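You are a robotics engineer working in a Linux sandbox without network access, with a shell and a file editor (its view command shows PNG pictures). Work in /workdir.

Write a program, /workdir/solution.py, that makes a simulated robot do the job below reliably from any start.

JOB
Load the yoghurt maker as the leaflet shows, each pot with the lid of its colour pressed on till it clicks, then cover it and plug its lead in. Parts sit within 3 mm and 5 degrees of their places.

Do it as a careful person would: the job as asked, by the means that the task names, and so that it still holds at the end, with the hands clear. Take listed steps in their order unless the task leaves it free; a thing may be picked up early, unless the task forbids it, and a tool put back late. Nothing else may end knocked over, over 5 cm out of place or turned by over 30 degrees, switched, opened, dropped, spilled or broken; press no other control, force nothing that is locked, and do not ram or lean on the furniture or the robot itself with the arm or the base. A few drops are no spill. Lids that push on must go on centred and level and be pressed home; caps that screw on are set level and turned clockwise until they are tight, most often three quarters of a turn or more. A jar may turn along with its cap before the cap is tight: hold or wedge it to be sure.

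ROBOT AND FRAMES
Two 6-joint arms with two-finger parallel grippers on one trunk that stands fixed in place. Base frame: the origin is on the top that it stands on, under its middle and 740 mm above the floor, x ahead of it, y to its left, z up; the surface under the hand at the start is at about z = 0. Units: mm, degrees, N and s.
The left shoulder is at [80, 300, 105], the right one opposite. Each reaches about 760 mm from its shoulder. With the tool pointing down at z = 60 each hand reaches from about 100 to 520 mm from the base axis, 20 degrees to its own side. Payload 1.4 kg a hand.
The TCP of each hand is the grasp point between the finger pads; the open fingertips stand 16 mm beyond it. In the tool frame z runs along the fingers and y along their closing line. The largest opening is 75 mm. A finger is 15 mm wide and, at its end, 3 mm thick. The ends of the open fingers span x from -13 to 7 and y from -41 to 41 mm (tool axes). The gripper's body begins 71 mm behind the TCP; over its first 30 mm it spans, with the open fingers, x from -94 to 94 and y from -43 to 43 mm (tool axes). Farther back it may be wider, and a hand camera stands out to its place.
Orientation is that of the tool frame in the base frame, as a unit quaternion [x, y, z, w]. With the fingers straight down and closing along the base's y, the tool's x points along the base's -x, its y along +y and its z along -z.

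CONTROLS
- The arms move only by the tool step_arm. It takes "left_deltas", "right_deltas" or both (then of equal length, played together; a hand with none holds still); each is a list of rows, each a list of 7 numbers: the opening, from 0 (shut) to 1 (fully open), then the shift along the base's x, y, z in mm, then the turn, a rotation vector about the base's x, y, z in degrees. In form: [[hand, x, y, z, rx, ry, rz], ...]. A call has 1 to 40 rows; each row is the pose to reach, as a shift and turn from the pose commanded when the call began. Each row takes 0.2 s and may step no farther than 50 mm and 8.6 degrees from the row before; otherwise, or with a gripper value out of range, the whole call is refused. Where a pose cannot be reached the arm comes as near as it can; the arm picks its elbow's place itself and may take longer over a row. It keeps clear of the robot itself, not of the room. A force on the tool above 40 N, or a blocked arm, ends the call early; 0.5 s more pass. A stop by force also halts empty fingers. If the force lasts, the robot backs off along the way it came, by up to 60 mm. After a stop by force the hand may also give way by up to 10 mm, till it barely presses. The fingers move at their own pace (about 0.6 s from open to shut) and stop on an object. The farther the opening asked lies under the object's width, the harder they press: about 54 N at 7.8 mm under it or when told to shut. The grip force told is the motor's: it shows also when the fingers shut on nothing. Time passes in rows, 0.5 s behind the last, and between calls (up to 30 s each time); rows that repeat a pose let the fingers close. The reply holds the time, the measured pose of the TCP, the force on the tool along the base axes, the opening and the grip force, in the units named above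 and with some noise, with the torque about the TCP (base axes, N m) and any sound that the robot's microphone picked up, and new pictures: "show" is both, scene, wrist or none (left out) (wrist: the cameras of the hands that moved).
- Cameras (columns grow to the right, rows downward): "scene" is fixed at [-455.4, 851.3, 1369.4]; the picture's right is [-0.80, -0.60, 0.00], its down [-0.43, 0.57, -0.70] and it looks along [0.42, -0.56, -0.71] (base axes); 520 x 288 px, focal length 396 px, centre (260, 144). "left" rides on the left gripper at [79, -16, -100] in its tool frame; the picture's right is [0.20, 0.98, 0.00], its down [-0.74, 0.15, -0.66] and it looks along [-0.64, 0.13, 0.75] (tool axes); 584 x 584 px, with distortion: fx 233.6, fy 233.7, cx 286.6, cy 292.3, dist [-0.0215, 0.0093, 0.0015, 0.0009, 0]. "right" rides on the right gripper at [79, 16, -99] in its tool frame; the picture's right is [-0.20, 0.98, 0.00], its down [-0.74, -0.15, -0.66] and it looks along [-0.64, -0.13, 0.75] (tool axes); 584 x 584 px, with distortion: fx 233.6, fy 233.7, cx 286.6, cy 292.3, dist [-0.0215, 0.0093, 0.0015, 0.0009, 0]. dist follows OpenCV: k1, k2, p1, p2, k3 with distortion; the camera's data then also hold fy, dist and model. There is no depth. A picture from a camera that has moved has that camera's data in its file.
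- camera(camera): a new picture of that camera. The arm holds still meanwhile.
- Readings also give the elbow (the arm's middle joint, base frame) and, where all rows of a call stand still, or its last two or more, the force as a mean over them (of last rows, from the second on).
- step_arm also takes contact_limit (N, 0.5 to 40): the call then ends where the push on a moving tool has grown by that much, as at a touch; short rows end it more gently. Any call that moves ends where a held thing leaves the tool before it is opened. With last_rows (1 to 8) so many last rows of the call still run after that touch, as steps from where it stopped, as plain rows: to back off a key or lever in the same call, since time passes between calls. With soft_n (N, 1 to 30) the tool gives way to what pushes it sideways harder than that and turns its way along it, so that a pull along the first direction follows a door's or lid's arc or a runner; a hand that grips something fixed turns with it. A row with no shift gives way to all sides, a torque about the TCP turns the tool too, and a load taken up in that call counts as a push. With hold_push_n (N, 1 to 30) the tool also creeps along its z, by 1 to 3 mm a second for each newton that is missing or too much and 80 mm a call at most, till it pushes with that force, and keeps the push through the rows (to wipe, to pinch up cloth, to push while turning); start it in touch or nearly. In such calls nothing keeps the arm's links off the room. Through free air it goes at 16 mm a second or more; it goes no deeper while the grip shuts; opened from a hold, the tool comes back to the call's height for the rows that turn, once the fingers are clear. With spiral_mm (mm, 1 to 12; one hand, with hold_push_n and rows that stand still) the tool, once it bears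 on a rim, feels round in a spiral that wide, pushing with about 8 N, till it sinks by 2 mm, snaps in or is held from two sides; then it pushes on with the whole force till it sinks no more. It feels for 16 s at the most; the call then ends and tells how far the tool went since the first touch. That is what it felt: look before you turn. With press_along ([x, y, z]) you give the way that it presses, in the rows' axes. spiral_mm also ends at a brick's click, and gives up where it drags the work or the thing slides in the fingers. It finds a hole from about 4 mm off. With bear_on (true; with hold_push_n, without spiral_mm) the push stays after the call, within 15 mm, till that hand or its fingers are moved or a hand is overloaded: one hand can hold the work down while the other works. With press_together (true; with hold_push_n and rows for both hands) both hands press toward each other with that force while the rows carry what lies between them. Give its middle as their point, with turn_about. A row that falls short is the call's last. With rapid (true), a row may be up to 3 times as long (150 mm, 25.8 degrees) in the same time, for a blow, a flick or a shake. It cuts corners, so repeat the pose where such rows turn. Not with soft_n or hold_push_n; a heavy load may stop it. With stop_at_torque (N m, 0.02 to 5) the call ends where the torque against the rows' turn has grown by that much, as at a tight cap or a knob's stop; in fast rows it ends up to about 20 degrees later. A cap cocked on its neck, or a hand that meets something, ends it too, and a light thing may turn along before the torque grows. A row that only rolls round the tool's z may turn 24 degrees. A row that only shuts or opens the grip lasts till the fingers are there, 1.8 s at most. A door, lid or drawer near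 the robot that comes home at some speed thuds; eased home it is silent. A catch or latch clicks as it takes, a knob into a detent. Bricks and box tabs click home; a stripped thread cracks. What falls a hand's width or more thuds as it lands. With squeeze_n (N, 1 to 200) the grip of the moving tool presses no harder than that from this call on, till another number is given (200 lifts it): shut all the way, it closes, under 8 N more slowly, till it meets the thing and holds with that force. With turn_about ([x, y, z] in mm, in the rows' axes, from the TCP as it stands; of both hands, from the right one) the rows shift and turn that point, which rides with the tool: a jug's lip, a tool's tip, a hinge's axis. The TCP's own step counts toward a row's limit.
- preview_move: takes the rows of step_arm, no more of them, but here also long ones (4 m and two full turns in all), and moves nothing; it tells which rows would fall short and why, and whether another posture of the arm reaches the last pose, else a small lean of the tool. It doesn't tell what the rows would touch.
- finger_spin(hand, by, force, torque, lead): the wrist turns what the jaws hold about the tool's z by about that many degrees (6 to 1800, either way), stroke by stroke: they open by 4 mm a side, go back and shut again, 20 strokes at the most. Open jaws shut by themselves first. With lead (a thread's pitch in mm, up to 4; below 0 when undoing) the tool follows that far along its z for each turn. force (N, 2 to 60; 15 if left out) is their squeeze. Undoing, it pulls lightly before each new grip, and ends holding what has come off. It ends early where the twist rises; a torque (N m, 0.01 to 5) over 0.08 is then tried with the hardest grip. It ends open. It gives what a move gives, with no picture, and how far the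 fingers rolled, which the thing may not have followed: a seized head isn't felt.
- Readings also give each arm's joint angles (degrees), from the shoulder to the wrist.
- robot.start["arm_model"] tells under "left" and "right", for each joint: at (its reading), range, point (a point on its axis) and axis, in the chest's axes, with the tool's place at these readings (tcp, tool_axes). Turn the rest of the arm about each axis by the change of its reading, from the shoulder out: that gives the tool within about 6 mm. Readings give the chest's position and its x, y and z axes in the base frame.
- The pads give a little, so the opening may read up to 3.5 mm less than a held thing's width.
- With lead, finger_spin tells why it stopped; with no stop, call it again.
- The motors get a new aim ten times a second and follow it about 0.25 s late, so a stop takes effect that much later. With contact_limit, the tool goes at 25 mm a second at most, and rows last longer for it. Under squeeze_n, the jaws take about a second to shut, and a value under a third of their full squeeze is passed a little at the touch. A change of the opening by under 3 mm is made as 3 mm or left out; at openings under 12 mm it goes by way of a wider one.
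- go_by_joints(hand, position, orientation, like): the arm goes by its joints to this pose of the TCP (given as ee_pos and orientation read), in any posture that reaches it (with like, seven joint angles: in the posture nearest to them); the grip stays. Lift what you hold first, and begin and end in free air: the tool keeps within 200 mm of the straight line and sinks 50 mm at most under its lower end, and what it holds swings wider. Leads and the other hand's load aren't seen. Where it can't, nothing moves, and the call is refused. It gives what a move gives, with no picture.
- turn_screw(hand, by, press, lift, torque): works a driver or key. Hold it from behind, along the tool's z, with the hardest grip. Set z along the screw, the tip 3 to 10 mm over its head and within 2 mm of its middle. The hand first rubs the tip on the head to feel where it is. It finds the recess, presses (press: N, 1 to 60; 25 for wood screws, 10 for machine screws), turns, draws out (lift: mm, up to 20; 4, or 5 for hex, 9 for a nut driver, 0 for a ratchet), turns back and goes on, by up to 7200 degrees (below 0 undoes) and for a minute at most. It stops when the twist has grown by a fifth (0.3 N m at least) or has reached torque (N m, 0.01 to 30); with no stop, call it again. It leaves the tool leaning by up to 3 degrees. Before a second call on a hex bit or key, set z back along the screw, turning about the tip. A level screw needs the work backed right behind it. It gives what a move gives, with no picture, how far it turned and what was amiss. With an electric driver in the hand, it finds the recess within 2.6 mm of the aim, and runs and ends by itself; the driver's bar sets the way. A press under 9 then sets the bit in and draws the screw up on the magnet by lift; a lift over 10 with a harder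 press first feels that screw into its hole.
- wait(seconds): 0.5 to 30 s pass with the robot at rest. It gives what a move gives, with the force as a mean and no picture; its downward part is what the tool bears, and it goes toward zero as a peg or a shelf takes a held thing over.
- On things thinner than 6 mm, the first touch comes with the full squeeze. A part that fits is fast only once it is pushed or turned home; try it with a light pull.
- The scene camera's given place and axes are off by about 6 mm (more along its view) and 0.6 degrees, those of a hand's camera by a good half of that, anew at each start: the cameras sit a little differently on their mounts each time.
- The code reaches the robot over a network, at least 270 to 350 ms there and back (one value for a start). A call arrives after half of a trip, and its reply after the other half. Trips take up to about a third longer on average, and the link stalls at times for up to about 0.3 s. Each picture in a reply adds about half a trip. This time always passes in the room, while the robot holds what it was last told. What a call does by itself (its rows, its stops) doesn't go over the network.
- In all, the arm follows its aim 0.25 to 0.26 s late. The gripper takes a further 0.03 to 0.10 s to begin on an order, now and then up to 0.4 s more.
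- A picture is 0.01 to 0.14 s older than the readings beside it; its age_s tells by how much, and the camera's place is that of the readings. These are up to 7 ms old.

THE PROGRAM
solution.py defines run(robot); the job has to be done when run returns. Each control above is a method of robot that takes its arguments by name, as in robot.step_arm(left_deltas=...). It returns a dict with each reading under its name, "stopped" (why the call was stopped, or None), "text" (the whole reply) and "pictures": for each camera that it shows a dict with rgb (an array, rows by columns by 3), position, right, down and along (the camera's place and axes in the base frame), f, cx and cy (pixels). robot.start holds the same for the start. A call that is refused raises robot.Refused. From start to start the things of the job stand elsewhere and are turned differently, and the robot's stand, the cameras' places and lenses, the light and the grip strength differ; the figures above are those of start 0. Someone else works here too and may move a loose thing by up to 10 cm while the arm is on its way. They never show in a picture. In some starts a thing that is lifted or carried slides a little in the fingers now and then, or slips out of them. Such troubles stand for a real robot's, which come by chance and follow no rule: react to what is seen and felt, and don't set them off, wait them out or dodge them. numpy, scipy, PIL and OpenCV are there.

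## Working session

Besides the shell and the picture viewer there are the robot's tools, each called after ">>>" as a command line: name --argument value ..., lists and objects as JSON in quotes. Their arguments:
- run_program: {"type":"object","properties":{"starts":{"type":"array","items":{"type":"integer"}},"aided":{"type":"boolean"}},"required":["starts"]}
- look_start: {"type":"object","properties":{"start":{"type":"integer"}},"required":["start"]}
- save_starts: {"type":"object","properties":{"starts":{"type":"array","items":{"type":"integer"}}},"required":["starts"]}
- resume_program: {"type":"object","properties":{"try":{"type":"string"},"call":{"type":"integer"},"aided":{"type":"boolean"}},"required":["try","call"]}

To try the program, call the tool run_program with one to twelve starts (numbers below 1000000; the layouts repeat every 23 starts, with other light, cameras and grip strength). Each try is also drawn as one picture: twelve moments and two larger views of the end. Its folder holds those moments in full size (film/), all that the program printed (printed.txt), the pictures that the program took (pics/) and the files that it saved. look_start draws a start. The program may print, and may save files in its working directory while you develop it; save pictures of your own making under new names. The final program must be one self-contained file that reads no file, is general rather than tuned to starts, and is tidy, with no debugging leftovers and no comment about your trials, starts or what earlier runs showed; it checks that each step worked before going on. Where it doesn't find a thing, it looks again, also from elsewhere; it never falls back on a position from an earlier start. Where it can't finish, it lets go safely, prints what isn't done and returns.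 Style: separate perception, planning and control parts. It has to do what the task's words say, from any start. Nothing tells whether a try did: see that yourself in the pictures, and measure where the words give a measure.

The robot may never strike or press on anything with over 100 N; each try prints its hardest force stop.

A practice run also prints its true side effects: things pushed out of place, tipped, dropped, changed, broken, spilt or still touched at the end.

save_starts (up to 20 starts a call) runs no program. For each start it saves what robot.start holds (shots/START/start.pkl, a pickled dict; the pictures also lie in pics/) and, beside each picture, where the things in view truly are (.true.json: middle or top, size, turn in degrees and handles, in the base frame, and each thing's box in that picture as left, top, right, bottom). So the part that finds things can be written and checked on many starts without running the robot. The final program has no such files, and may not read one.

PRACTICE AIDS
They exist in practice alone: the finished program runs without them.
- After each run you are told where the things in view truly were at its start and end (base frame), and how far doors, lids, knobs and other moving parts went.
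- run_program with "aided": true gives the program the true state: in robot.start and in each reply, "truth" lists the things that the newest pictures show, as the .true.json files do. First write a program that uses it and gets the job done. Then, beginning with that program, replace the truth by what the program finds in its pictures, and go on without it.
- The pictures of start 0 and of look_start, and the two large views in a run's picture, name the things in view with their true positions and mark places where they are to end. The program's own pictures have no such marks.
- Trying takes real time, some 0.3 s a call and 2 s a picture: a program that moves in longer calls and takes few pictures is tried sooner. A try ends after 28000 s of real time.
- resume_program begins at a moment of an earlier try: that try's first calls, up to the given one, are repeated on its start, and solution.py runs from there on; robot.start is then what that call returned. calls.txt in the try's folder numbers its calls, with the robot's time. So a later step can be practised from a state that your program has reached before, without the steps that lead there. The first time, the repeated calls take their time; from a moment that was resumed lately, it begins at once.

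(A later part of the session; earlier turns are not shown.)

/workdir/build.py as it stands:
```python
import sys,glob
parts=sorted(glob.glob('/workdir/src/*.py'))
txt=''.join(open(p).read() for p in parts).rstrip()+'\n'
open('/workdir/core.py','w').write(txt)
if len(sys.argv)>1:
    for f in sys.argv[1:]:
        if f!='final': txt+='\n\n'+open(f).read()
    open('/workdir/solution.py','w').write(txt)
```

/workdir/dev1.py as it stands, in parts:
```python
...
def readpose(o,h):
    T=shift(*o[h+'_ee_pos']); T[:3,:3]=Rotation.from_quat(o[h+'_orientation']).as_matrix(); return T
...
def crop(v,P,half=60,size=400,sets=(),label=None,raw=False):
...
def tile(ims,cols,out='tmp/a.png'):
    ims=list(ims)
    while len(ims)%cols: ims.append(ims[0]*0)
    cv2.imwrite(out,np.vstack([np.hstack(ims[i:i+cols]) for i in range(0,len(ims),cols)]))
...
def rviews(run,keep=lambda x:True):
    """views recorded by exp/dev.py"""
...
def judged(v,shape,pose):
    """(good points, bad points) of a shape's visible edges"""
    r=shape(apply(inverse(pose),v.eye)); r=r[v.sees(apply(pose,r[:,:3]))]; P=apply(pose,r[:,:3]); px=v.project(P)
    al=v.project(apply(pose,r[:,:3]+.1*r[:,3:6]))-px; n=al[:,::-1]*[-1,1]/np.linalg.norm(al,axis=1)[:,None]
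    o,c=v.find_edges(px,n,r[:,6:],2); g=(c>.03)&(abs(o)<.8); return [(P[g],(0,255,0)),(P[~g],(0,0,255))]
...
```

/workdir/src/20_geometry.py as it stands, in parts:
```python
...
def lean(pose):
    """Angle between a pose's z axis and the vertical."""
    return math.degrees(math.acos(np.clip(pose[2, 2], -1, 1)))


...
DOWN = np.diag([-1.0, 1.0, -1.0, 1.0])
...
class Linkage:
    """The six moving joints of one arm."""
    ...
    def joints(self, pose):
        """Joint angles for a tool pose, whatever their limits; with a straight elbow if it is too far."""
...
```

>>> run_program --starts '[38,11,13,14,16,17,18,19,21]' --aided true

```text
start 38: the program ran to its end; ended at 1301 s after 707 calls; force stops 0; side effects: none; picture: runs/035_start38/film.png
truly, at the start (base frame, mm): yoghurt maker middle [352.0, -292.0, 26.0], turned -90.0 degrees; plain yoghurt pot middle [536.0, -409.0, 32.0], turned 123.0 degrees; damson yoghurt pot middle [360.0, -554.0, 32.0], turned -113.0 degrees; quince yoghurt pot middle [459.0, -586.0, 32.0], turned -12.0 degrees; damson yoghurt pot middle [407.0, -703.0, 32.0], turned 42.0 degrees; quince yoghurt pot middle [171.0, -498.0, 32.0], turned 54.0 degrees; damson yoghurt pot middle [251.0, -767.0, 32.0], turned 162.0 degrees; quince yoghurt pot middle [543.0, -516.0, 32.0], turned -117.0 degrees; clear cover middle [521.0, 58.0, 42.0], turned -101.0 degrees; white pot lid middle [165.0, -154.0, 8.0], turned -150.0 degrees; purple pot lid middle [225.0, 130.0, 8.0], turned -27.0 degrees; yellow pot lid middle [162.0, -271.0, 8.0], turned -134.0 degrees; purple pot lid middle [258.0, -30.0, 8.0], turned 155.0 degrees; yellow pot lid middle [438.0, -474.0, 8.0], turned -94.0 degrees; purple pot lid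 middle [341.0, -12.0, 8.0], turned -88.0 degrees; yellow pot lid middle [338.0, 104.0, 8.0], turned 24.0 degrees
truly, at the end (base frame, mm): yoghurt maker middle [353.0, -293.0, 26.0], turned -90.0 degrees; plain yoghurt pot middle [355.0, -300.0, 56.0], turned 134.0 degrees; damson yoghurt pot middle [299.0, -262.0, 62.0], turned -68.0 degrees; quince yoghurt pot middle [294.0, -335.0, 56.0], turned 31.0 degrees; damson yoghurt pot middle [417.0, -265.0, 56.0], turned 97.0 degrees; quince yoghurt pot middle [355.0, -229.0, 56.0], turned 113.0 degrees; damson yoghurt pot middle [354.0, -372.0, 56.0], turned 170.0 degrees; quince yoghurt pot middle [417.0, -337.0, 56.0], turned -99.0 degrees; clear cover middle [356.0, -300.0, 88.0], turned -138.0 degrees; white pot lid middle [355.0, -300.0, 84.0], turned -175.0 degrees; purple pot lid middle [354.0, -372.0, 84.0], turned -125.0 degrees; yellow pot lid middle [417.0, -337.0, 84.0], turned -135.0 degrees; purple pot lid middle [417.0, -265.0, 84.0], turned 107.0 degrees; yellow pot lid middle [355.0, -229.0, 84.0], turned -86.0 degrees; purple pot lid middle [308.0, -259.0, 89.0], turned -127.0 degrees; yellow pot lid middle [294.0, -335.0, 84.0], turned -24.0 degrees
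The maker is loaded, covered and plugged in.
calls 707 time 1300.5 cpu 106

start 11: the program ran to its end; ended at 1160 s after 663 calls; force stops 0; side effects: none; picture: runs/035_start11/film.png
truly, at the start (base frame, mm): yoghurt maker middle [352.0, -292.0, 26.0], turned -90.0 degrees; plain yoghurt pot middle [494.0, -510.0, 32.0], turned -171.0 degrees; damson yoghurt pot middle [286.0, -485.0, 32.0], turned 113.0 degrees; quince yoghurt pot middle [153.0, -444.0, 32.0], turned -16.0 degrees; damson yoghurt pot middle [583.0, -641.0, 32.0], turned 98.0 degrees; quince yoghurt pot middle [205.0, -616.0, 32.0], turned -87.0 degrees; damson yoghurt pot middle [372.0, -700.0, 32.0], turned 150.0 degrees; quince yoghurt pot middle [390.0, -547.0, 32.0], turned 150.0 degrees; clear cover middle [543.0, 47.0, 42.0], turned -90.0 degrees; white pot lid middle [298.0, 54.0, 8.0], turned -75.0 degrees; purple pot lid middle [257.0, 216.0, 8.0], turned 38.0 degrees; yellow pot lid middle [154.0, -120.0, 8.0], turned 151.0 degrees; purple pot lid middle [401.0, 245.0, 8.0], turned -167.0 degrees; yellow pot lid middle [88.0, -598.0, 8.0], turned 75.0 degrees; purple pot lid middle [283.0, -36.0, 8.0], turned -93.0 degrees; yellow pot lid middle [104.0, 56.0, 8.0], turned 72.0 degrees
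truly, at the end (base frame, mm): yoghurt maker middle [353.0, -293.0, 26.0], turned -90.0 degrees; damson yoghurt pot middle [292.0, -264.0, 56.0], turned 161.0 degrees; quince yoghurt pot middle [354.0, -229.0, 56.0], turned -23.0 degrees; damson yoghurt pot middle [355.0, -373.0, 56.0], turned -157.0 degrees; quince yoghurt pot middle [293.0, -336.0, 56.0], turned 179.0 degrees; clear cover middle [356.0, -300.0, 86.0], turned -125.0 degrees; white pot lid middle [355.0, -300.0, 84.0], turned -132.0 degrees; purple pot lid middle [355.0, -373.0, 84.0], turned -76.0 degrees; yellow pot lid middle [293.0, -336.0, 84.0], turned 109.0 degrees; yellow pot lid middle [354.0, -229.0, 84.0], turned 158.0 degrees; purple pot lid middle [292.0, -264.0, 84.0], turned -135.0 degrees; lead plug middle [355.0, -152.0, 23.0], turned 180.0 degrees
The maker is loaded, covered and plugged in.
calls 663 time 1159.9 cpu 82

start 13: the program ran to its end; ended at 1640 s after 1012 calls; force stops 0; side effects: none; picture: runs/035_start13/film.png
truly, at the start (base frame, mm): yoghurt maker middle [396.0, 180.0, 26.0], turned -135.0 degrees; plain yoghurt pot middle [109.0, -18.0, 32.0], turned 49.0 degrees; damson yoghurt pot middle [209.0, 76.0, 32.0], turned 75.0 degrees; quince yoghurt pot middle [287.0, -27.0, 32.0], turned -60.0 degrees; damson yoghurt pot middle [523.0, 57.0, 32.0], turned 28.0 degrees; quince yoghurt pot middle [95.0, 122.0, 32.0], turned 38.0 degrees; damson yoghurt pot middle [161.0, -87.0, 32.0], turned 83.0 degrees; quince yoghurt pot middle [351.0, -112.0, 32.0], turned -12.0 degrees; clear cover middle [784.0, 320.0, 42.0], turned -128.0 degrees; white pot lid middle [647.0, 422.0, 8.0], turned -139.0 degrees; purple pot lid middle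 [646.0, 613.0, 8.0], turned -18.0 degrees; yellow pot lid middle [466.0, 490.0, 8.0], turned -171.0 degrees; purple pot lid middle [279.0, 393.0, 8.0], turned -70.0 degrees; yellow pot lid middle [257.0, -162.0, 8.0], turned -117.0 degrees; purple pot lid middle [520.0, 403.0, 8.0], turned -116.0 degrees; yellow pot lid middle [706.0, 527.0, 8.0], turned 108.0 degrees
truly, at the end (base frame, mm): yoghurt maker middle [396.0, 167.0, 26.0], turned -122.0 degrees; plain yoghurt pot middle [395.0, 160.0, 56.0], turned 108.0 degrees; damson yoghurt pot middle [361.0, 222.0, 56.0], turned 102.0 degrees; quince yoghurt pot middle [432.0, 221.0, 56.0], turned -41.0 degrees; damson yoghurt pot middle [467.0, 156.0, 56.0], turned 34.0 degrees; quince yoghurt pot middle [322.0, 163.0, 56.0], turned 56.0 degrees; damson yoghurt pot middle [355.0, 99.0, 56.0], turned 123.0 degrees; quince yoghurt pot middle [427.0, 96.0, 56.0], turned 13.0 degrees; clear cover middle [784.0, 320.0, 42.0], turned -128.0 degrees; white pot lid middle [395.0, 160.0, 84.0], turned -143.0 degrees; purple pot lid middle [600.0, 592.0, 8.0], turned -106.0 degrees; yellow pot lid middle [466.0, 490.0, 8.0], turned -171.0 degrees; purple pot lid middle [361.0, 222.0, 84.0], turned -105.0 degrees; yellow pot lid middle [257.0, -162.0, 8.0], turned -117.0 degrees; purple pot lid middle [355.0, 99.0, 84.0], turned -161.0 degrees; yellow pot lid middle [706.0, 527.0, 8.0], turned 108.0 degrees
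328 lid_pot ('white', 0) the white lid is no longer where it was
339 lid_pot ('white', 0) the left arm was stopped
348 lid_pot ('white', 0) the white lid is no longer where it was
359 lid_pot ('white', 0) the left arm was stopped
617 lid_pot ('purple', 6) the purple lid does not go down into its place
733 lid_pot ('purple', 6) the purple lid does not go down into its place
765 lid_pot ('purple', 6) the fingers met something on their way to the lid
872 lid_pot ('purple', 6) the purple lid does not go down into its place
983 lid_pot ('purple', 6) the purple lid does not go down into its place
994 put_back () something is in the way of the purple lid
Could not press a purple lid on the pot in well 6: the purple lid does not go down into its place.
Not done: press a purple lid on the pot in well 6; press a yellow lid on the pot in well 1; press a yellow lid on the pot in well 3; press a yellow lid on the pot in well 5; put the cover on; plug the lead in.
calls 1012 time 1640.2 cpu 104

start 14: the program ran to its end; ended at 2144 s after 1104 calls; force stops 0; side effects: none; picture: runs/035_start14/film.png
truly, at the start (base frame, mm): yoghurt maker middle [396.0, 180.0, 26.0], turned -135.0 degrees; plain yoghurt pot middle [146.0, 33.0, 32.0], turned 18.0 degrees; damson yoghurt pot middle [274.0, 321.0, 32.0], turned -57.0 degrees; quince yoghurt pot middle [232.0, -117.0, 32.0], turned -51.0 degrees; damson yoghurt pot middle [349.0, -127.0, 32.0], turned 47.0 degrees; quince yoghurt pot middle [269.0, 56.0, 32.0], turned 51.0 degrees; damson yoghurt pot middle [148.0, 151.0, 32.0], turned -60.0 degrees; quince yoghurt pot middle [428.0, -35.0, 32.0], turned 15.0 degrees; clear cover middle [756.0, 323.0, 42.0], turned -118.0 degrees; white pot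 lid middle [628.0, 468.0, 8.0], turned -66.0 degrees; purple pot lid middle [676.0, 587.0, 8.0], turned 135.0 degrees; yellow pot lid middle [381.0, 400.0, 8.0], turned -35.0 degrees; purple pot lid middle [582.0, 642.0, 8.0], turned -78.0 degrees; yellow pot lid middle [99.0, -148.0, 8.0], turned -131.0 degrees; purple pot lid middle [351.0, 583.0, 8.0], turned 145.0 degrees; yellow pot lid middle [492.0, 522.0, 8.0], turned -113.0 degrees
truly, at the end (base frame, mm): yoghurt maker middle [396.0, 180.0, 26.0], turned -135.0 degrees; plain yoghurt pot middle [394.0, 173.0, 56.0], turned 69.0 degrees; damson yoghurt pot middle [373.0, 243.0, 56.0], turned -103.0 degrees; quince yoghurt pot middle [443.0, 225.0, 56.0], turned 20.0 degrees; damson yoghurt pot middle [342.0, 122.0, 56.0], turned 99.0 degrees; quince yoghurt pot middle [322.0, 192.0, 56.0], turned 62.0 degrees; damson yoghurt pot middle [463.0, 154.0, 56.0], turned -52.0 degrees; quince yoghurt pot middle [410.0, 104.0, 56.0], turned 13.0 degrees; clear cover middle [756.0, 323.0, 42.0], turned -118.0 degrees; white pot lid middle [394.0, 173.0, 84.0], turned -102.0 degrees; purple pot lid middle [616.0, 566.0, 8.0], turned 71.0 degrees; yellow pot lid middle [381.0, 400.0, 8.0], turned -35.0 degrees; purple pot lid middle [342.0, 122.0, 84.0], turned -142.0 degrees; yellow pot lid middle [99.0, -148.0, 8.0], turned -131.0 degrees; purple pot lid middle [373.0, 243.0, 84.0], turned 77.0 degrees; yellow pot lid middle [492.0, 522.0, 8.0], turned -113.0 degrees
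556 lid_pot ('purple', 6) the lid could not be fetched
714 lid_pot ('purple', 6) the lid could not be fetched
873 lid_pot ('purple', 6) the lid could not be fetched
982 lid_pot ('purple', 6) the purple lid does not go down into its place
1088 lid_pot ('purple', 6) the purple lid does not go down into its place
Could not press a purple lid on the pot in well 6: the purple lid does not go down into its place.
Not done: press a purple lid on the pot in well 6; press a yellow lid on the pot in well 1; press a yellow lid on the pot in well 3; press a yellow lid on the pot in well 5; put the cover on; plug the lead in.
calls 1104 time 2143.5 cpu 107

start 16: the program ran to its end; ended at 1108 s after 611 calls; force stops 0; side effects: none; picture: runs/035_start16/film.png
truly, at the start (base frame, mm): yoghurt maker middle [352.0, -292.0, 26.0], turned -90.0 degrees; plain yoghurt pot middle [127.0, -432.0, 32.0], turned 57.0 degrees; damson yoghurt pot middle [165.0, -727.0, 32.0], turned 35.0 degrees; quince yoghurt pot middle [524.0, -377.0, 32.0], turned -88.0 degrees; quince yoghurt pot middle [427.0, -464.0, 32.0], turned -94.0 degrees; damson yoghurt pot middle [169.0, -605.0, 32.0], turned 163.0 degrees; quince yoghurt pot middle [321.0, -490.0, 32.0], turned 25.0 degrees; clear cover middle [529.0, 72.0, 42.0], turned -72.0 degrees; white pot lid middle [322.0, 55.0, 8.0], turned -75.0 degrees; purple pot lid middle [165.0, 184.0, 8.0], turned -89.0 degrees; yellow pot lid middle [308.0, -47.0, 8.0], turned -101.0 degrees; purple pot lid middle [173.0, -145.0, 8.0], turned 130.0 degrees; yellow pot lid middle [511.0, -599.0, 8.0], turned -22.0 degrees; purple pot lid middle [134.0, -39.0, 8.0], turned -150.0 degrees; yellow pot lid middle [265.0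, 156.0, 8.0], turned 179.0 degrees; lead plug middle [277.0, -120.0, 8.0], turned 90.0 degrees
truly, at the end (base frame, mm): yoghurt maker middle [353.0, -293.0, 26.0], turned -90.0 degrees; plain yoghurt pot middle [354.0, -300.0, 56.0], turned 77.0 degrees; damson yoghurt pot middle [354.0, -371.0, 56.0], turned 68.0 degrees; damson yoghurt pot middle [417.0, -264.0, 56.0], turned 19.0 degrees; quince yoghurt pot middle [355.0, -229.0, 56.0], turned -71.0 degrees; damson yoghurt pot middle [292.0, -264.0, 56.0], turned -118.0 degrees; quince yoghurt pot middle [292.0, -336.0, 56.0], turned 67.0 degrees; clear cover middle [356.0, -300.0, 86.0], turned -110.0 degrees; white pot lid middle [354.0, -300.0, 84.0], turned -128.0 degrees; purple pot lid middle [417.0, -264.0, 84.0], turned -162.0 degrees; yellow pot lid middle [355.0, -229.0, 84.0], turned -147.0 degrees; purple pot lid middle [354.0, -371.0, 84.0], turned 62.0 degrees; yellow pot lid middle [417.0, -336.0, 84.0], turned 6.0 degrees; purple pot lid middle [292.0, -264.0, 84.0], turned 144.0 degrees; yellow pot lid middle [292.0, -336.0, 84.0], turned 119.0 degrees; lead plug middle [355.0, -153.0, 23.0], turned -180.0 degrees
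The maker is loaded, covered and plugged in.
calls 611 time 1107.5 cpu 82

start 17: the program ran to its end; ended at 1260 s after 727 calls; force stops 0; side effects: none; picture: runs/035_start17/film.png
truly, at the start (base frame, mm): yoghurt maker middle [352.0, -292.0, 26.0], turned -90.0 degrees; plain yoghurt pot middle [175.0, -343.0, 32.0], turned 142.0 degrees; damson yoghurt pot middle [399.0, -625.0, 32.0], turned -134.0 degrees; quince yoghurt pot middle [49.0, -482.0, 32.0], turned 24.0 degrees; damson yoghurt pot middle [523.0, -258.0, 32.0], turned 0.0 degrees; quince yoghurt pot middle [215.0, -534.0, 32.0], turned 1.0 degrees; damson yoghurt pot middle [282.0, -623.0, 32.0], turned -82.0 degrees; quince yoghurt pot middle [425.0, -480.0, 32.0], turned 83.0 degrees; clear cover middle [537.0, 31.0, 42.0], turned -94.0 degrees; white pot lid middle [356.0, 66.0, 8.0], turned 174.0 degrees; purple pot lid middle [182.0, 149.0, 8.0], turned -63.0 degrees; yellow pot lid middle [314.0, -27.0, 8.0], turned -98.0 degrees; purple pot lid middle [155.0, 54.0, 8.0], turned 59.0 degrees; yellow pot lid middle [388.0, -749.0, 8.0], turned -168.0 degrees; purple pot lid middle [173.0, -118.0, 8.0], turned 113.0 degrees; yellow pot lid middle [262.0, 240.0, 8.0], turned -87.0 degrees
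truly, at the end (base frame, mm): yoghurt maker middle [353.0, -293.0, 26.0], turned -90.0 degrees; damson yoghurt pot middle [292.0, -265.0, 56.0], turned -81.0 degrees; quince yoghurt pot middle [418.0, -337.0, 56.0], turned 108.0 degrees; damson yoghurt pot middle [417.0, -265.0, 56.0], turned 0.0 degrees; quince yoghurt pot middle [355.0, -229.0, 56.0], turned 60.0 degrees; damson yoghurt pot middle [354.0, -372.0, 56.0], turned -72.0 degrees; quince yoghurt pot middle [293.0, -336.0, 56.0], turned 115.0 degrees; clear cover middle [356.0, -300.0, 86.0], turned -130.0 degrees; purple pot lid middle [354.0, -372.0, 84.0], turned -169.0 degrees; yellow pot lid middle [355.0, -229.0, 84.0], turned -147.0 degrees; purple pot lid middle [292.0, -265.0, 84.0], turned -10.0 degrees; yellow pot lid middle [293.0, -336.0, 84.0], turned -108.0 degrees; purple pot lid middle [417.0, -265.0, 84.0], turned 63.0 degrees; yellow pot lid middle [418.0, -337.0, 84.0], turned -152.0 degrees; lead plug middle [355.0, -152.0, 23.0], turned 180.0 degrees
49 load_pot ('white', 0) the right hand does not get to where it should
462 lid_pot ('purple', 6) the right arm was stopped
599 lid_pot ('yellow', 5) the right arm was stopped
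The maker is loaded, covered and plugged in.
calls 727 time 1259.7 cpu 89

start 18: the program ran to its end; ended at 1132 s after 630 calls; force stops 0; side effects: none; picture: runs/035_start18/film.png
truly, at the start (base frame, mm): yoghurt maker middle [352.0, -242.0, 26.0], turned -90.0 degrees; plain yoghurt pot middle [180.0, -417.0, 32.0], turned 25.0 degrees; damson yoghurt pot middle [176.0, -227.0, 32.0], turned -155.0 degrees; quince yoghurt pot middle [484.0, -478.0, 32.0], turned -117.0 degrees; damson yoghurt pot middle [333.0, -537.0, 32.0], turned 132.0 degrees; quince yoghurt pot middle [447.0, -573.0, 32.0], turned 124.0 degrees; damson yoghurt pot middle [547.0, -580.0, 32.0], turned 116.0 degrees; quince yoghurt pot middle [279.0, -443.0, 32.0], turned 132.0 degrees; clear cover middle [517.0, 82.0, 42.0], turned -89.0 degrees; white pot lid middle [290.0, 49.0, 8.0], turned -128.0 degrees; purple pot lid middle [97.0, 125.0, 8.0], turned -94.0 degrees; yellow pot lid middle [196.0, 126.0, 8.0], turned -168.0 degrees; purple pot lid middle [130.0, -2.0, 8.0], turned -59.0 degrees; yellow pot lid middle [294.0, -674.0, 8.0], turned -15.0 degrees; purple pot lid middle [530.0, -227.0, 8.0], turned -5.0 degrees; yellow pot lid middle [327.0, 172.0, 8.0], turned 41.0 degrees
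truly, at the end (base frame, mm): yoghurt maker middle [353.0, -243.0, 26.0], turned -90.0 degrees; damson yoghurt pot middle [354.0, -322.0, 56.0], turned -157.0 degrees; quince yoghurt pot middle [293.0, -286.0, 56.0], turned -88.0 degrees; damson yoghurt pot middle [293.0, -215.0, 56.0], turned 179.0 degrees; quince yoghurt pot middle [354.0, -179.0, 56.0], turned 157.0 degrees; clear cover middle [356.0, -250.0, 86.0], turned -119.0 degrees; white pot lid middle [355.0, -250.0, 84.0], turned -175.0 degrees; purple pot lid middle [354.0, -322.0, 84.0], turned 161.0 degrees; yellow pot lid middle [293.0, -286.0, 84.0], turned 126.0 degrees; purple pot lid middle [293.0, -215.0, 84.0], turned -130.0 degrees; yellow pot lid middle [354.0, -179.0, 84.0], turned 65.0 degrees; purple pot lid middle [417.0, -214.0, 84.0], turned 59.0 degrees; yellow pot lid middle [418.0, -286.0, 84.0], turned -17.0 degrees
The maker is loaded, covered and plugged in.
calls 630 time 1131.5 cpu 85

start 19: the program ran to its end; ended at 1117 s after 638 calls; force stops 0; side effects: none; picture: runs/035_start19/film.png
truly, at the start (base frame, mm): yoghurt maker middle [352.0, -292.0, 26.0], turned -90.0 degrees; plain yoghurt pot middle [115.0, -639.0, 32.0], turned 82.0 degrees; damson yoghurt pot middle [341.0, -743.0, 32.0], turned -9.0 degrees; quince yoghurt pot middle [540.0, -297.0, 32.0], turned 13.0 degrees; damson yoghurt pot middle [377.0, -535.0, 32.0], turned 34.0 degrees; quince yoghurt pot middle [212.0, -465.0, 32.0], turned -74.0 degrees; damson yoghurt pot middle [347.0, -651.0, 32.0], turned -56.0 degrees; quince yoghurt pot middle [460.0, -673.0, 32.0], turned 53.0 degrees; clear cover middle [513.0, 34.0, 42.0], turned -86.0 degrees; white pot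 lid middle [328.0, 58.0, 8.0], turned -88.0 degrees; purple pot lid middle [152.0, -221.0, 8.0], turned 34.0 degrees; yellow pot lid middle [344.0, -54.0, 8.0], turned 70.0 degrees; purple pot lid middle [163.0, 27.0, 8.0], turned 91.0 degrees; yellow pot lid middle [487.0, -567.0, 8.0], turned 35.0 degrees; purple pot lid middle [234.0, 187.0, 8.0], turned 73.0 degrees; yellow pot lid middle [335.0, 226.0, 8.0], turned -52.0 degrees
truly, at the end (base frame, mm): yoghurt maker middle [353.0, -293.0, 26.0], turned -90.0 degrees; plain yoghurt pot middle [354.0, -300.0, 56.0], turned 154.0 degrees; damson yoghurt pot middle [416.0, -264.0, 56.0], turned 53.0 degrees; quince yoghurt pot middle [418.0, -336.0, 56.0], turned 6.0 degrees; damson yoghurt pot middle [354.0, -372.0, 56.0], turned 27.0 degrees; quince yoghurt pot middle [355.0, -229.0, 56.0], turned -30.0 degrees; damson yoghurt pot middle [292.0, -264.0, 56.0], turned 3.0 degrees; quince yoghurt pot middle [292.0, -336.0, 56.0], turned 103.0 degrees; clear cover middle [356.0, -301.0, 86.0], turned -123.0 degrees; white pot lid middle [354.0, -300.0, 84.0], turned -142.0 degrees; purple pot lid middle [416.0, -264.0, 84.0], turned 35.0 degrees; yellow pot lid middle [355.0, -229.0, 84.0], turned 28.0 degrees; purple pot lid middle [292.0, -264.0, 84.0], turned 28.0 degrees; yellow pot lid middle [292.0, -336.0, 84.0], turned 73.0 degrees; purple pot lid middle [354.0, -372.0, 84.0], turned -41.0 degrees; yellow pot lid middle [418.0, -336.0, 84.0], turned -120.0 degrees
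31 load_pot ('white', 0) the white pot is no longer where it was
The maker is loaded, covered and plugged in.
calls 638 time 1117.2 cpu 91

start 21: the program ran to its end; ended at 2258 s after 1258 calls; force stops 0; side effects: none; picture: runs/035_start21/film.png
truly, at the start (base frame, mm): yoghurt maker middle [467.0, 180.0, 26.0], turned -135.0 degrees; plain yoghurt pot middle [53.0, 83.0, 32.0], turned -61.0 degrees; damson yoghurt pot middle [271.0, -87.0, 32.0], turned -143.0 degrees; quince yoghurt pot middle [285.0, 92.0, 32.0], turned -144.0 degrees; damson yoghurt pot middle [433.0, -77.0, 32.0], turned 6.0 degrees; quince yoghurt pot middle [236.0, 235.0, 32.0], turned -4.0 degrees; damson yoghurt pot middle [358.0, -12.0, 32.0], turned -144.0 degrees; quince yoghurt pot middle [169.0, -11.0, 32.0], turned -74.0 degrees; clear cover middle [813.0, 287.0, 42.0], turned -133.0 degrees; white pot lid middle [593.0, 423.0, 8.0], turned -141.0 degrees; purple pot lid middle [698.0, 405.0, 8.0], turned -66.0 degrees; yellow pot lid middle [504.0, 452.0, 8.0], turned 144.0 degrees; purple pot lid middle [370.0, 408.0, 8.0], turned 143.0 degrees; yellow pot lid middle [142.0, -139.0, 8.0], turned -126.0 degrees; purple pot lid middle [426.0, 554.0, 8.0], turned -51.0 degrees; yellow pot lid middle [756.0, 509.0, 8.0], turned -95.0 degrees
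truly, at the end (base frame, mm): yoghurt maker middle [465.0, 170.0, 26.0], turned -113.0 degrees; plain yoghurt pot middle [464.0, 162.0, 56.0], turned 61.0 degrees; damson yoghurt pot middle [420.0, 220.0, 56.0], turned -94.0 degrees; quince yoghurt pot middle [393.0, 153.0, 56.0], turned -123.0 degrees; damson yoghurt pot middle [537.0, 171.0, 56.0], turned 36.0 degrees; quince yoghurt pot middle [508.0, 104.0, 56.0], turned -33.0 degrees; damson yoghurt pot middle [436.0, 97.0, 56.0], turned -126.0 degrees; quince yoghurt pot middle [492.0, 228.0, 56.0], turned -27.0 degrees; clear cover middle [813.0, 287.0, 42.0], turned -133.0 degrees; white pot lid middle [464.0, 162.0, 84.0], turned -173.0 degrees; purple pot lid middle [537.0, 171.0, 84.0], turned -78.0 degrees; yellow pot lid middle [393.0, 153.0, 84.0], turned 101.0 degrees; purple pot lid middle [420.0, 220.0, 84.0], turned 112.0 degrees; yellow pot lid middle [492.0, 228.0, 84.0], turned -41.0 degrees; purple pot lid middle [436.0, 97.0, 84.0], turned -114.0 degrees; yellow pot lid middle [638.0, 480.0, 8.0], turned -81.0 degrees
52 load_pot ('white', 0) the left hand does not get to where it should
707 lid_pot ('yellow', 5) the lid could not be fetched
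882 lid_pot ('yellow', 5) the lid could not be fetched
1053 lid_pot ('yellow', 5) the lid could not be fetched
1143 lid_pot ('yellow', 5) the yellow lid does not go down into its place
1242 lid_pot ('yellow', 5) the yellow lid does not go down into its place
Could not press a yellow lid on the pot in well 5: the yellow lid does not go down into its place.
Not done: press a yellow lid on the pot in well 5; put the cover on; plug the lead in.
calls 1258 time 2257.9 cpu 116
```

```bash
cd /workdir; grep -n "STEP" runs/035_start14/trace.txt | sed -n 10,14p; W=150 ./trc 035_start14 400 470 | grep -v drift | head -50
```

```text
143:296 546s STEP 9 lid_pot ('white', 0) cpu46
166:329 605s STEP 10 lid_pot ('purple', 2) cpu49
187:362 662s STEP 11 lid_pot ('purple', 4) cpu52
213:397 728s STEP 12 lid_pot ('purple', 6) cpu56
400 741s  confirm purple lid True [683.7 593.1   4.5] 0.96/44 ([676., 587.,   0.]), 0)
400 741s plan 1 drag left purple lid [683.7 593.1   4.5] t45/90 [575.9 542.4   4.5] 12.5
403 746s  confirm purple lid True [682.3 594.4   8. ] 1.00/36 ([676., 587.,   0.]), 0)
410 758s lookout [591.8 550.2   8. ]
412 764s plan 1 drag left purple lid [676.5 590.3   0. ] t45/90 [575.7 542.8   0. ] 12.5
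414 773s  confirm purple lid True [671.6 586.4   4.4] 0.93/43 ([664., 581.,   0.]), 0)
414 773s plan 1 drag left purple lid [671.6 586.4   4.4] t45/90 [576.2 541.7   4.4] 12.5
417 778s  confirm purple lid True [671.4 586.9   5.7] 0.97/36 ([664., 581.,   0.]), 0)
425 791s lookout [590.5 548.5   5.7]
427 798s plan 1 drag left purple lid [680.4 591.8   0. ] t45/90 [575.8 542.6   0. ] 12.5
429 807s  confirm purple lid True [674.4 588.    4.9] 0.91/42 ([668., 583.,   0.]), 0)
429 807s plan 1 drag left purple lid [674.4 588.    4.9] t45/90 [576.1 541.9   4.9] 12.5
432 812s  confirm purple lid True [674.7 587.8   6.4] 1.00/36 ([668., 583.,   0.]), 0)
441 827s lookout [590.9 548.8   6.4]
443 833s plan 1 drag left purple lid [683.5 593.7   0. ] t45/90 [575.7 542.9   0. ] 12.5
445 842s  confirm purple lid True [677.3 589.4   5.2] 0.93/43 ([670., 584.,   0.]), 0)
445 842s plan 1 drag left purple lid [677.3 589.4   5.2] t45/90 [576.1 542.    5.2] 12.5
448 847s  confirm purple lid True [677.1 589.4   6.7] 1.00/36 ([670., 584.,   0.]), 0)
457 862s lookout [591.2 549.1   6.7]
459 868s plan 1 drag left purple lid [684.2 593.9   0. ] t45/90 [575.7 542.8   0. ] 12.5
461 878s  confirm purple lid True [677.3 590.    4.7] 0.93/43 ([671., 584.,   0.]), 0)
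461 878s plan 1 drag left purple lid [677.3 590.    4.7] t45/90 [575.9 542.4   4.7] 12.5
464 882s  confirm purple lid True [677.6 589.5   6.8] 1.00/36 ([671., 584.,   0.]), 0)
```

```bash
cd /workdir && W=150 ./trc 035_start13 314 375 | grep -v drift | head -50
```

```text
318 552s  sink -0.43 off [-0.1 -0.4] F [ 1.  -0.7  7.2]
322 558s  admit True 0.91/67 [ 0.2  0.4 -0.4] ([427.,  97.,  24.]), 0)
322 558s STEP 9 lid_pot ('white', 0) cpu48
322 558s plan 1 fit left white lid [664.4 422.4   0. ] t40/0 [407.5 160.5  78.2] 6.95
325 565s  confirm white lid True [654.  421.3 -16.2] 0.91/42 ([647., 422.,   0.]), 0)
325 565s plan 1 fit left white lid [654.  421.3 -16.2] t35/15 [407.5 160.5  78.2] 6.95
328 571s  confirm white lid False [654.  421.3 -16.2] 0.12/6 ([647., 422.,   0.]), 0)
328 571s TROUBLE lid_pot the white lid is no longer where it was
330 574s plan 1 fit left white lid [654.  421.3 -16.2] t45/15 [407.5 160.5  78.2] 7.01
333 579s  confirm white lid False [654.  421.3 -16.2] 0.09/4 ([647., 422.,   0.]), 0)
333 579s plan 0
333 579s lookout [654.  421.3 -16.2]
335 582s plan 0
335 582s lookout [491.  127.    1.7]
337 589s plan 1 fit left white lid [663.9 423.1   0. ] t40/0 [407.5 160.5  78.2] 6.95
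339 597s ! stopped in row 1 (left hand): the arm was blocked; the commanded pose is now the measured one
339 597s TROUBLE lid_pot the left arm was stopped
341 600s plan 1 fit left white lid [663.9 423.1   0. ] t45/15 [407.5 160.5  78.2] 7.11
343 603s  confirm white lid True [677.7 423.9  15.1] 0.98/46 ([647., 422.,   0.]), 0)
343 603s plan 1 fit left white lid [677.7 423.9  15.1] t45/0 [407.5 160.5  78.2] 6.98
348 610s  confirm white lid False [677.7 423.9  15.1] 0.48/22 ([647., 422.,   0.]), 0)
348 610s TROUBLE lid_pot the white lid is no longer where it was
350 614s plan 1 fit left white lid [677.7 423.9  15.1] t45/15 [407.5 160.5  78.2] 7.51
352 618s  confirm white lid False [677.7 423.9  15.1] 0.49/23 ([647., 422.,   0.]), 0)
352 618s plan 0
352 618s lookout [677.7 423.9  15.1]
355 622s plan 0
355 622s lookout [491.  127.    1.7]
357 629s plan 1 fit left white lid [663.5 422.9   0. ] t45/15 [407.5 160.5  78.2] 7.11
359 637s ! stopped in row 1 (left hand): the arm was blocked; the commanded pose is now the measured one
359 637s TROUBLE lid_pot the left arm was stopped
361 640s plan 1 fit left white lid [663.5 422.9   0. ] t40/-15 [407.5 160.5  78.2] 7.39
363 644s  confirm white lid True [669.5 424.7  11.1] 1.00/46 ([647., 422.,   0.]), 0)
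363 644s plan 1 fit left white lid [669.5 424.7  11.1] t40/-15 [407.5 160.5  78.2] 7.38
366 649s  confirm white lid True [673.4 425.   11. ] 0.94/44 ([647., 422.,   0.]), 0)
370 654s ! left hand : row 1 (row 1: the arm is stretched; short by 6.0 mm and 0.0 degrees)
```

```bash
cd /workdir && cat tmp/l1.py; ./py tmp/l1.py 035_start14 400 412 left; ./py tmp/l1.py 035_start13 333 341 left; cat > tmp/q3.py <<'EOF'
from dev1 import *
ims=[]
ns=(325,328,343,348,363,366)
V=rviews('035_start13',keep=lambda x:x['n'] in ns)
for n in ns:
    v=V[n]; t=[t for t in v.scene.loose if t.name=='white lid'][0]
    ims.append(crop(v,(660,422,8),half=70,size=360,sets=judged(v,t.edges,t.pose),label=f'{n} {t.place}'))
tile(ims,3)
EOF
./py tmp/q3.py
```

```text
import pickle,sys,glob,numpy as np
np.set_printoptions(precision=1,suppress=True,linewidth=200)
V,log=pickle.load(open(glob.glob(f'runs/{sys.argv[1]}*')[0]+'/views.pkl','rb'))
h=sys.argv[4] if len(sys.argv)>4 else 'right'
for n,o in log:
    if int(sys.argv[2])<=n<=int(sys.argv[3]) and h+'_ee_pos' in o: print(n,o['time_s'],o[h+'_ee_pos'],'F',o[h+'_ft_force'],'w',o[h+'_grip_width'],o[h+'_grasp_force'],o['stopped'] or '')
400 740.7 [661.2, 574.5, 128.1] F [-3.9, -1.3, -1.4] w 74.8 0.0 
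402 744.9 [653.5, 572.6, 52.4] F [4.8, 2.5, 0.1] w 0.0 35.2 
403 746.0 [654.0, 573.4, 52.9] F [5.2, 2.8, -0.5] w 0.0 34.9 
404 747.7 [653.9, 574.7, 35.5] F [4.2, 2.2, -0.1] w 0.0 35.0 
405 748.9 [654.6, 575.8, 36.8] F [-1.7, -1.2, 0.2] w 0.0 35.2 
406 750.3 [654.8, 575.9, 36.8] F [1.9, 0.7, -0.1] w 0.0 35.0 
407 751.5 [654.8, 576.3, 34.6] F [0.9, 1.0, 0.1] w 0.0 35.9 
408 752.9 [655.5, 577.0, 34.5] F [0.1, -0.9, 1.8] w 0.0 35.3 
409 756.1 [548.1, 525.6, 26.5] F [2.2, 1.0, -1.0] w 0.0 34.6 
410 757.6 [549.8, 527.1, 74.7] F [-0.1, 0.2, -0.6] w 0.0 35.4 
411 763.1 [527.3, 518.7, 185.6] F [0.4, -0.5, 0.3] w 75.0 0.0 
412 764.2 [527.2, 518.8, 185.6] F [0.2, 0.7, 0.0] w 75.0 0.0 
333 578.7 [637.7, 418.2, 115.0] F [-4.4, -0.5, -1.8] w 75.0 0.0 
334 581.5 [580.9, 408.3, 171.1] F [-3.7, -0.3, -1.2] w 75.0 0.0 
335 582.5 [578.9, 407.4, 170.9] F [-2.9, -0.7, -0.4] w 75.0 0.0 
336 587.7 [421.2, 161.2, 178.4] F [-2.0, 0.2, -2.0] w 75.0 0.0 
337 588.9 [420.8, 161.3, 178.3] F [-0.8, 1.8, -0.6] w 75.0 0.1 
338 595.2 [625.0, 417.3, 113.3] F [2.9, 0.5, 1.2] w 75.0 0.1 
339 596.6 [623.9, 417.5, 115.5] F [-0.2, 1.0, -0.3] w 75.0 0.1 stopped in row 1 (left hand): the arm was blocked; the commanded pose is now the measured one
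340 598.2 [621.8, 417.0, 114.5] F [3.3, 0.7, 0.3] w 75.0 0.0 
341 599.7 [620.7, 416.9, 112.7] F [2.6, 1.2, 0.6] w 75.0 0.1 
```

View /workdir/tmp/a.png

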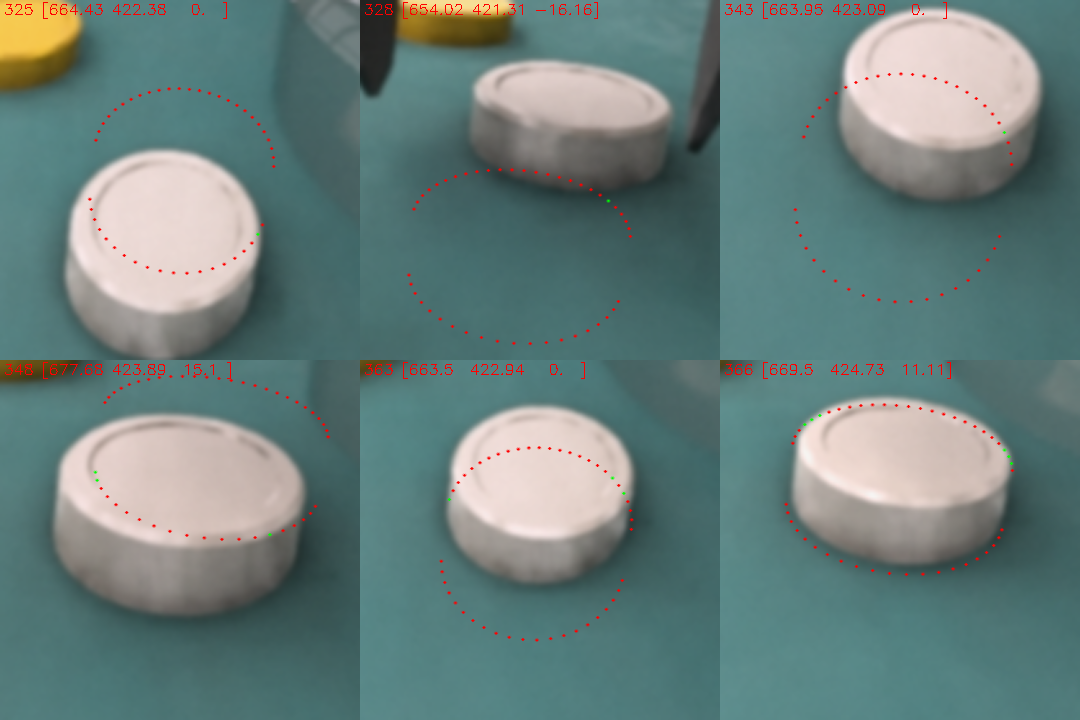

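```bash
cd /workdir && cat > tmp/l2.py <<'EOF'
from dev1 import *
np.set_printoptions(precision=1,suppress=True,linewidth=200)
V,log=pickle.load(open(glob.glob(f'runs/{sys.argv[1]}*')[0]+'/views.pkl','rb'))
h=sys.argv[4] if len(sys.argv)>4 else 'right'; L=Linkage(h)
for n,o in log:
    if int(sys.argv[2])<=n<=int(sys.argv[3]) and h+'_ee_pos' in o:
        T=readpose(o,h); print(n,o['time_s'],T[:3,3],f'lean {lean(T@DOWN):.1f}',np.array(o[h+'_joint angles']),L.joints(T),'T',o[h+'_wrist_torque'],(o['stopped'] or '')[:20])
EOF
./py tmp/l2.py 035_start13 322 346 left; sed -n 110,170p src/20_geometry.py; sed -n 1,50p src/50_calibrate.py
```

```text
322 557.5 [432.1 108.3 127.4] lean 19.3 [26.9 24.6  0.  73.7 62.5 88.6 -2.4] [27.  24.5 73.9 62.3 88.7 -2.3] T [-0.03, 0.0, 0.02] 
323 562.8 [628.3 417.3 113.8] lean 35.0 [-11.8  57.4   0.   25.8  61.8  89.3  -1.2] [-11.8  57.6  25.4  62.1  89.3  -1.2] T [0.0, -0.04, 0.0] 
324 563.8 [623.2 416.2 115.2] lean 34.0 [-11.8  57.    0.   25.8  63.2  89.3  -1.2] [-11.8  57.2  25.3  63.4  89.3  -1.1] T [0.0, 0.05, 0.02] 
325 565.0 [625.2 416.6 116.2] lean 34.5 [-11.8  57.    0.   25.8  62.7  89.3  -1.2] [-11.8  57.5  24.7  63.3  89.2  -1.2] T [0.01, 0.02, 0.0] 
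327 569.6 [634.4 418.   29. ] lean 29.5 [-10.2  67.6   0.   23.7  60.4  98.2  11.8] [-10.2  67.1  24.7  59.8  98.2  11.8] T [0.01, 0.06, 0.01] 
328 570.6 [634.9 418.   27.7] lean 29.4 [-10.2  67.6   0.   24.   60.1  98.2  11.8] [-10.1  68.   23.2  60.6  98.2  11.9] T [-0.01, 0.03, -0.05] 
329 573.1 [597.3 410.9 114.5] lean 29.1 [-10.1  56.7   0.   24.4  70.7  98.1  11.7] [-10.1  56.5  25.   70.4  98.1  11.7] T [-0.01, -0.01, -0.01] 
330 574.5 [598.  411.1 116.8] lean 29.4 [-10.1  56.8   0.   24.   70.9  98.1  11.7] [-10.1  57.1  23.3  71.3  98.2  11.8] T [0.03, -0.03, 0.0] 
331 576.5 [636.  417.8 112.9] lean 38.8 [ -9.3  54.2   0.   33.7  54.8 101.1  11.7] [ -9.3  54.2  33.5  54.9 101.1  11.7] T [-0.04, 0.03, 0.03] 
332 577.5 [637.6 418.3 114.9] lean 39.4 [ -9.3  54.2   0.   33.4  54.5 101.2  11.7] [ -9.3  54.   33.8  54.2 101.2  11.6] T [-0.02, 0.02, 0.02] 
333 578.7 [637.7 418.2 115. ] lean 39.4 [ -9.3  54.2   0.   33.4  54.5 101.2  11.7] [ -9.3  54.   33.7  54.3 101.3  11.6] T [-0.01, 0.01, 0.02] 
334 581.5 [580.9 408.3 171.1] lean 41.0 [-11.8  32.3   0.   59.3  47.4  89.8  -0.8] [-11.7  32.3  59.3  47.4  89.9  -0.8] T [0.0, -0.06, 0.01] 
335 582.5 [578.9 407.4 170.9] lean 40.5 [-11.8  32.3   0.   59.1  48.2  89.5  -1. ] [-11.7  32.3  59.1  48.2  89.6  -1. ] T [-0.02, -0.02, 0.0] 
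336 587.7 [421.2 161.2 178.4] lean 22.8 [20.7 15.1  0.  75.5 66.6 88.6 -2.5] [20.7 15.1 75.6 66.6 88.6 -2.4] T [-0.02, 0.0, 0.02] 
337 588.9 [420.8 161.3 178.3] lean 22.7 [20.7 15.1  0.  75.5 66.7 88.6 -2.5] [20.8 15.1 75.5 66.7 88.7 -2.4] T [0.0, -0.03, 0.02] 
338 595.2 [625.  417.3 113.3] lean 34.0 [-11.8  58.4   0.   23.6  64.   89.4  -1.2] [-11.8  58.5  23.3  64.2  89.4  -1.3] T [0.02, -0.02, 0.02] 
339 596.6 [623.9 417.5 115.5] lean 34.2 [-11.8  57.5   0.   24.8  63.6  89.4  -1.2] [-11.9  57.3  25.3  63.2  89.3  -1.2] T [-0.03, -0.03, 0.0] stopped in row 1 (le
340 598.2 [621.8 417.  114.5] lean 33.2 [-11.9  59.6   0.   20.7  66.6  89.4  -1.2] [-11.8  60.3  19.   67.4  89.5  -1.2] T [0.02, 0.05, 0.0] 
341 599.7 [620.7 416.9 112.7] lean 32.9 [-11.9  59.6   0.   21.   66.6  89.4  -1.2] [-11.9  59.2  21.7  66.2  89.4  -1.3] T [-0.01, 0.04, 0.0] 
342 601.9 [642.8 419.6 109.3] lean 38.0 [ -9.4  62.2   0.   18.5  62.5 100.5  10.3] [ -9.4  63.1  16.8  63.3 100.5  10.4] T [-0.02, 0.03, -0.06] 
343 603.0 [643.1 420.  109.1] lean 38.2 [ -9.4  62.2   0.   18.6  62.3 100.7  10.5] [ -9.4  62.2  18.8  62.1 100.6  10.5] T [-0.03, 0.05, -0.02] 
345 607.0 [660.5 422.7  58.6] lean 39.3 [-11.5  58.    0.   39.5  43.2  89.7  -1. ] [-11.6  58.   39.6  43.1  89.6  -1.1] T [0.03, -0.01, 0.04] 
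346 608.0 [661.4 422.7  65.5] lean 39.9 [-11.5  57.5   0.   39.1  43.4  89.8  -1.1] [-11.5  57.8  38.5  43.8  89.8  -0.9] T [0.25, 0.15, 0.19] 
def hand_pose(place, heading, tilt, roll=0.0):
    """Fingers down, leant by tilt towards heading; the camera trails behind."""
    return standing(place, heading) @ turn(1, -tilt) @ turn(2, roll) @ DOWN


class Linkage:
    """The six moving joints of one arm."""
    LOW = np.array([-148.0, -88, 15, -88, 2, -118])
    HIGH = np.array([173.0, 118, 175, 88, 178, 118])
    STIFFNESS = np.array([170, 200, 200, 16, 14, 8.7])      # N m per radian
    SHOULDER, UPPER, FORE, RISE, WRIST = (20, 0, 105), 264.0, 245.0, 60.0, 74.0
    TOOL = np.array([44.0, 0.0, 166.3])

    def __init__(self, name):
        self.side = 1 if name == "right" else -1
        self.base = np.array([60.0, -300.0 * self.side, 0.0])

    def frames(self, q):
        """Poses at the shoulder, elbow, forearm's end, wrist and tool."""
        s = self.side
        shoulder = standing(self.base, s * q[0]) @ shift(*self.SHOULDER) @ turn(1, q[1])
        elbow = shoulder @ shift(0, 0, self.UPPER) @ turn(1, q[2] - 90)
        fore = elbow @ shift(self.FORE, 0, self.RISE) @ turn(1, q[3] - 90)
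        wrist = fore @ shift(0, 0, -self.WRIST) @ turn(0, s * (90 - q[4])) @ turn(2, -s * q[5]) @ DOWN
        return shoulder, elbow, fore, wrist, wrist @ shift(*self.TOOL)

    def forward(self, q):
        return self.frames(q)[-1]

    def joints(self, pose):
        """Joint angles for a tool pose, whatever their limits; with a straight elbow if it is too far."""
        wrist = pose[:3, 3] - pose[:3, :3] @ self.TOOL - self.base
        swing = bearing(wrist)
        m = turn(2, -swing) @ pose @ DOWN
        pitch = math.atan2(m[0, 2], m[2, 2])
        x = math.hypot(wrist[0], wrist[1]) - self.SHOULDER[0] + self.WRIST * math.sin(pitch)
        z = wrist[2] - self.SHOULDER[2] + self.WRIST * math.cos(pitch)
        fore = math.hypot(self.FORE, self.RISE)
        cosine = np.clip((x * x + z * z - self.UPPER ** 2 - fore ** 2) / (2 * self.UPPER * fore), -1, 1)
        bend = math.acos(cosine)
        q2 = math.atan2(x, z) - math.atan2(fore * math.sin(bend), self.UPPER + fore * cosine)
        q3 = bend + math.atan2(self.RISE, self.FORE)
        q5 = math.pi / 2 + self.side * math.asin(np.clip(m[1, 2], -1, 1))
        q6 = -self.side * math.atan2(m[1, 0], m[1, 1])
        return np.degrees([self.side * math.radians(swing), q2, q3, pitch - q2 - q3 + math.pi, q5, q6])

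    def room(self, q):
        """How far the joints are from their nearest limit."""
        return min((q - self.LOW).min(), (self.HIGH - q).min())

    def give(self, q, force):
        """How far the motors have to lead the soft joints for the tool to exert a force."""
        tool = self.forward(q)[:3, 3]
        levers = np.array([self.forward(q + step)[:3, 3] - tool for step in np.degrees(np.eye(6) / 1000)])
        return np.degrees(levers @ force / self.STIFFNESS)



# =============================================================================
# Perception: where the arms truly are
# =============================================================================

class Calibration:
    """An arm's camera mount, the offsets of its six joints and the shift and tilt of its foot."""
    EXPECTED = np.array([0.7, 0.8, 0.8, 2.5, 2.0, 2.5, 7.0, 4.0, 3.0, 0.4, 0.8])

    def __init__(self, linkage):
        self.linkage, self.mount = linkage, None
        self.adopt(np.zeros(len(self.EXPECTED)))

    def adopt(self, offsets):
        self.offsets = offsets.copy()
        base = shift(*self.linkage.base)
        self.foot = base @ twist(np.r_[offsets[6:], 0]) @ inverse(base)
        self.unfoot = inverse(self.foot)

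    def tool(self, joints):
        """The true tool pose at these joint readings."""
        return self.foot @ self.linkage.forward(joints + self.offsets[:6])

    def joints(self, tool):
        """The joint readings at which the tool truly has this pose."""
        return self.linkage.joints(self.unfoot @ tool) - self.offsets[:6]

    def room(self, tool):
        """How far the joints stay from their limits in this pose; below zero if it is out of reach."""
        true = self.linkage.joints(self.unfoot @ tool)
        return min(self.linkage.room(true - self.offsets[:6]), true[2] - self.linkage.LOW[2])


def calibrate(shots, groups):
    """Set the joint offsets so that all sightings of each thing agree.

    shots maps each view to its arm's calibration and the joints as they were read.
    """
    arms = list(dict.fromkeys(arm for arm, _ in shots.values()))
    views = list(shots)
    every = [(index, one) for index, members in enumerate(groups) for one in members]
    if not every:
        return
    thing = np.array([index for index, _ in every])
    shot = np.array([views.index(one.view) for _, one in every])
    local = np.array([one.local for _, one in every])
    height = np.array([MIDDLE[one.kind] for _, one in every])
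    distance = np.linalg.norm(local, axis=1)[:, None]
    doubt = np.array([[{"maker": 0.01, "lid": 0.02}.get(one.kind, 0.05)] for _, one in every])
    across, along = 1 + 0.006 * distance, 1 + doubt * distance * (1 + distance / 400)
```

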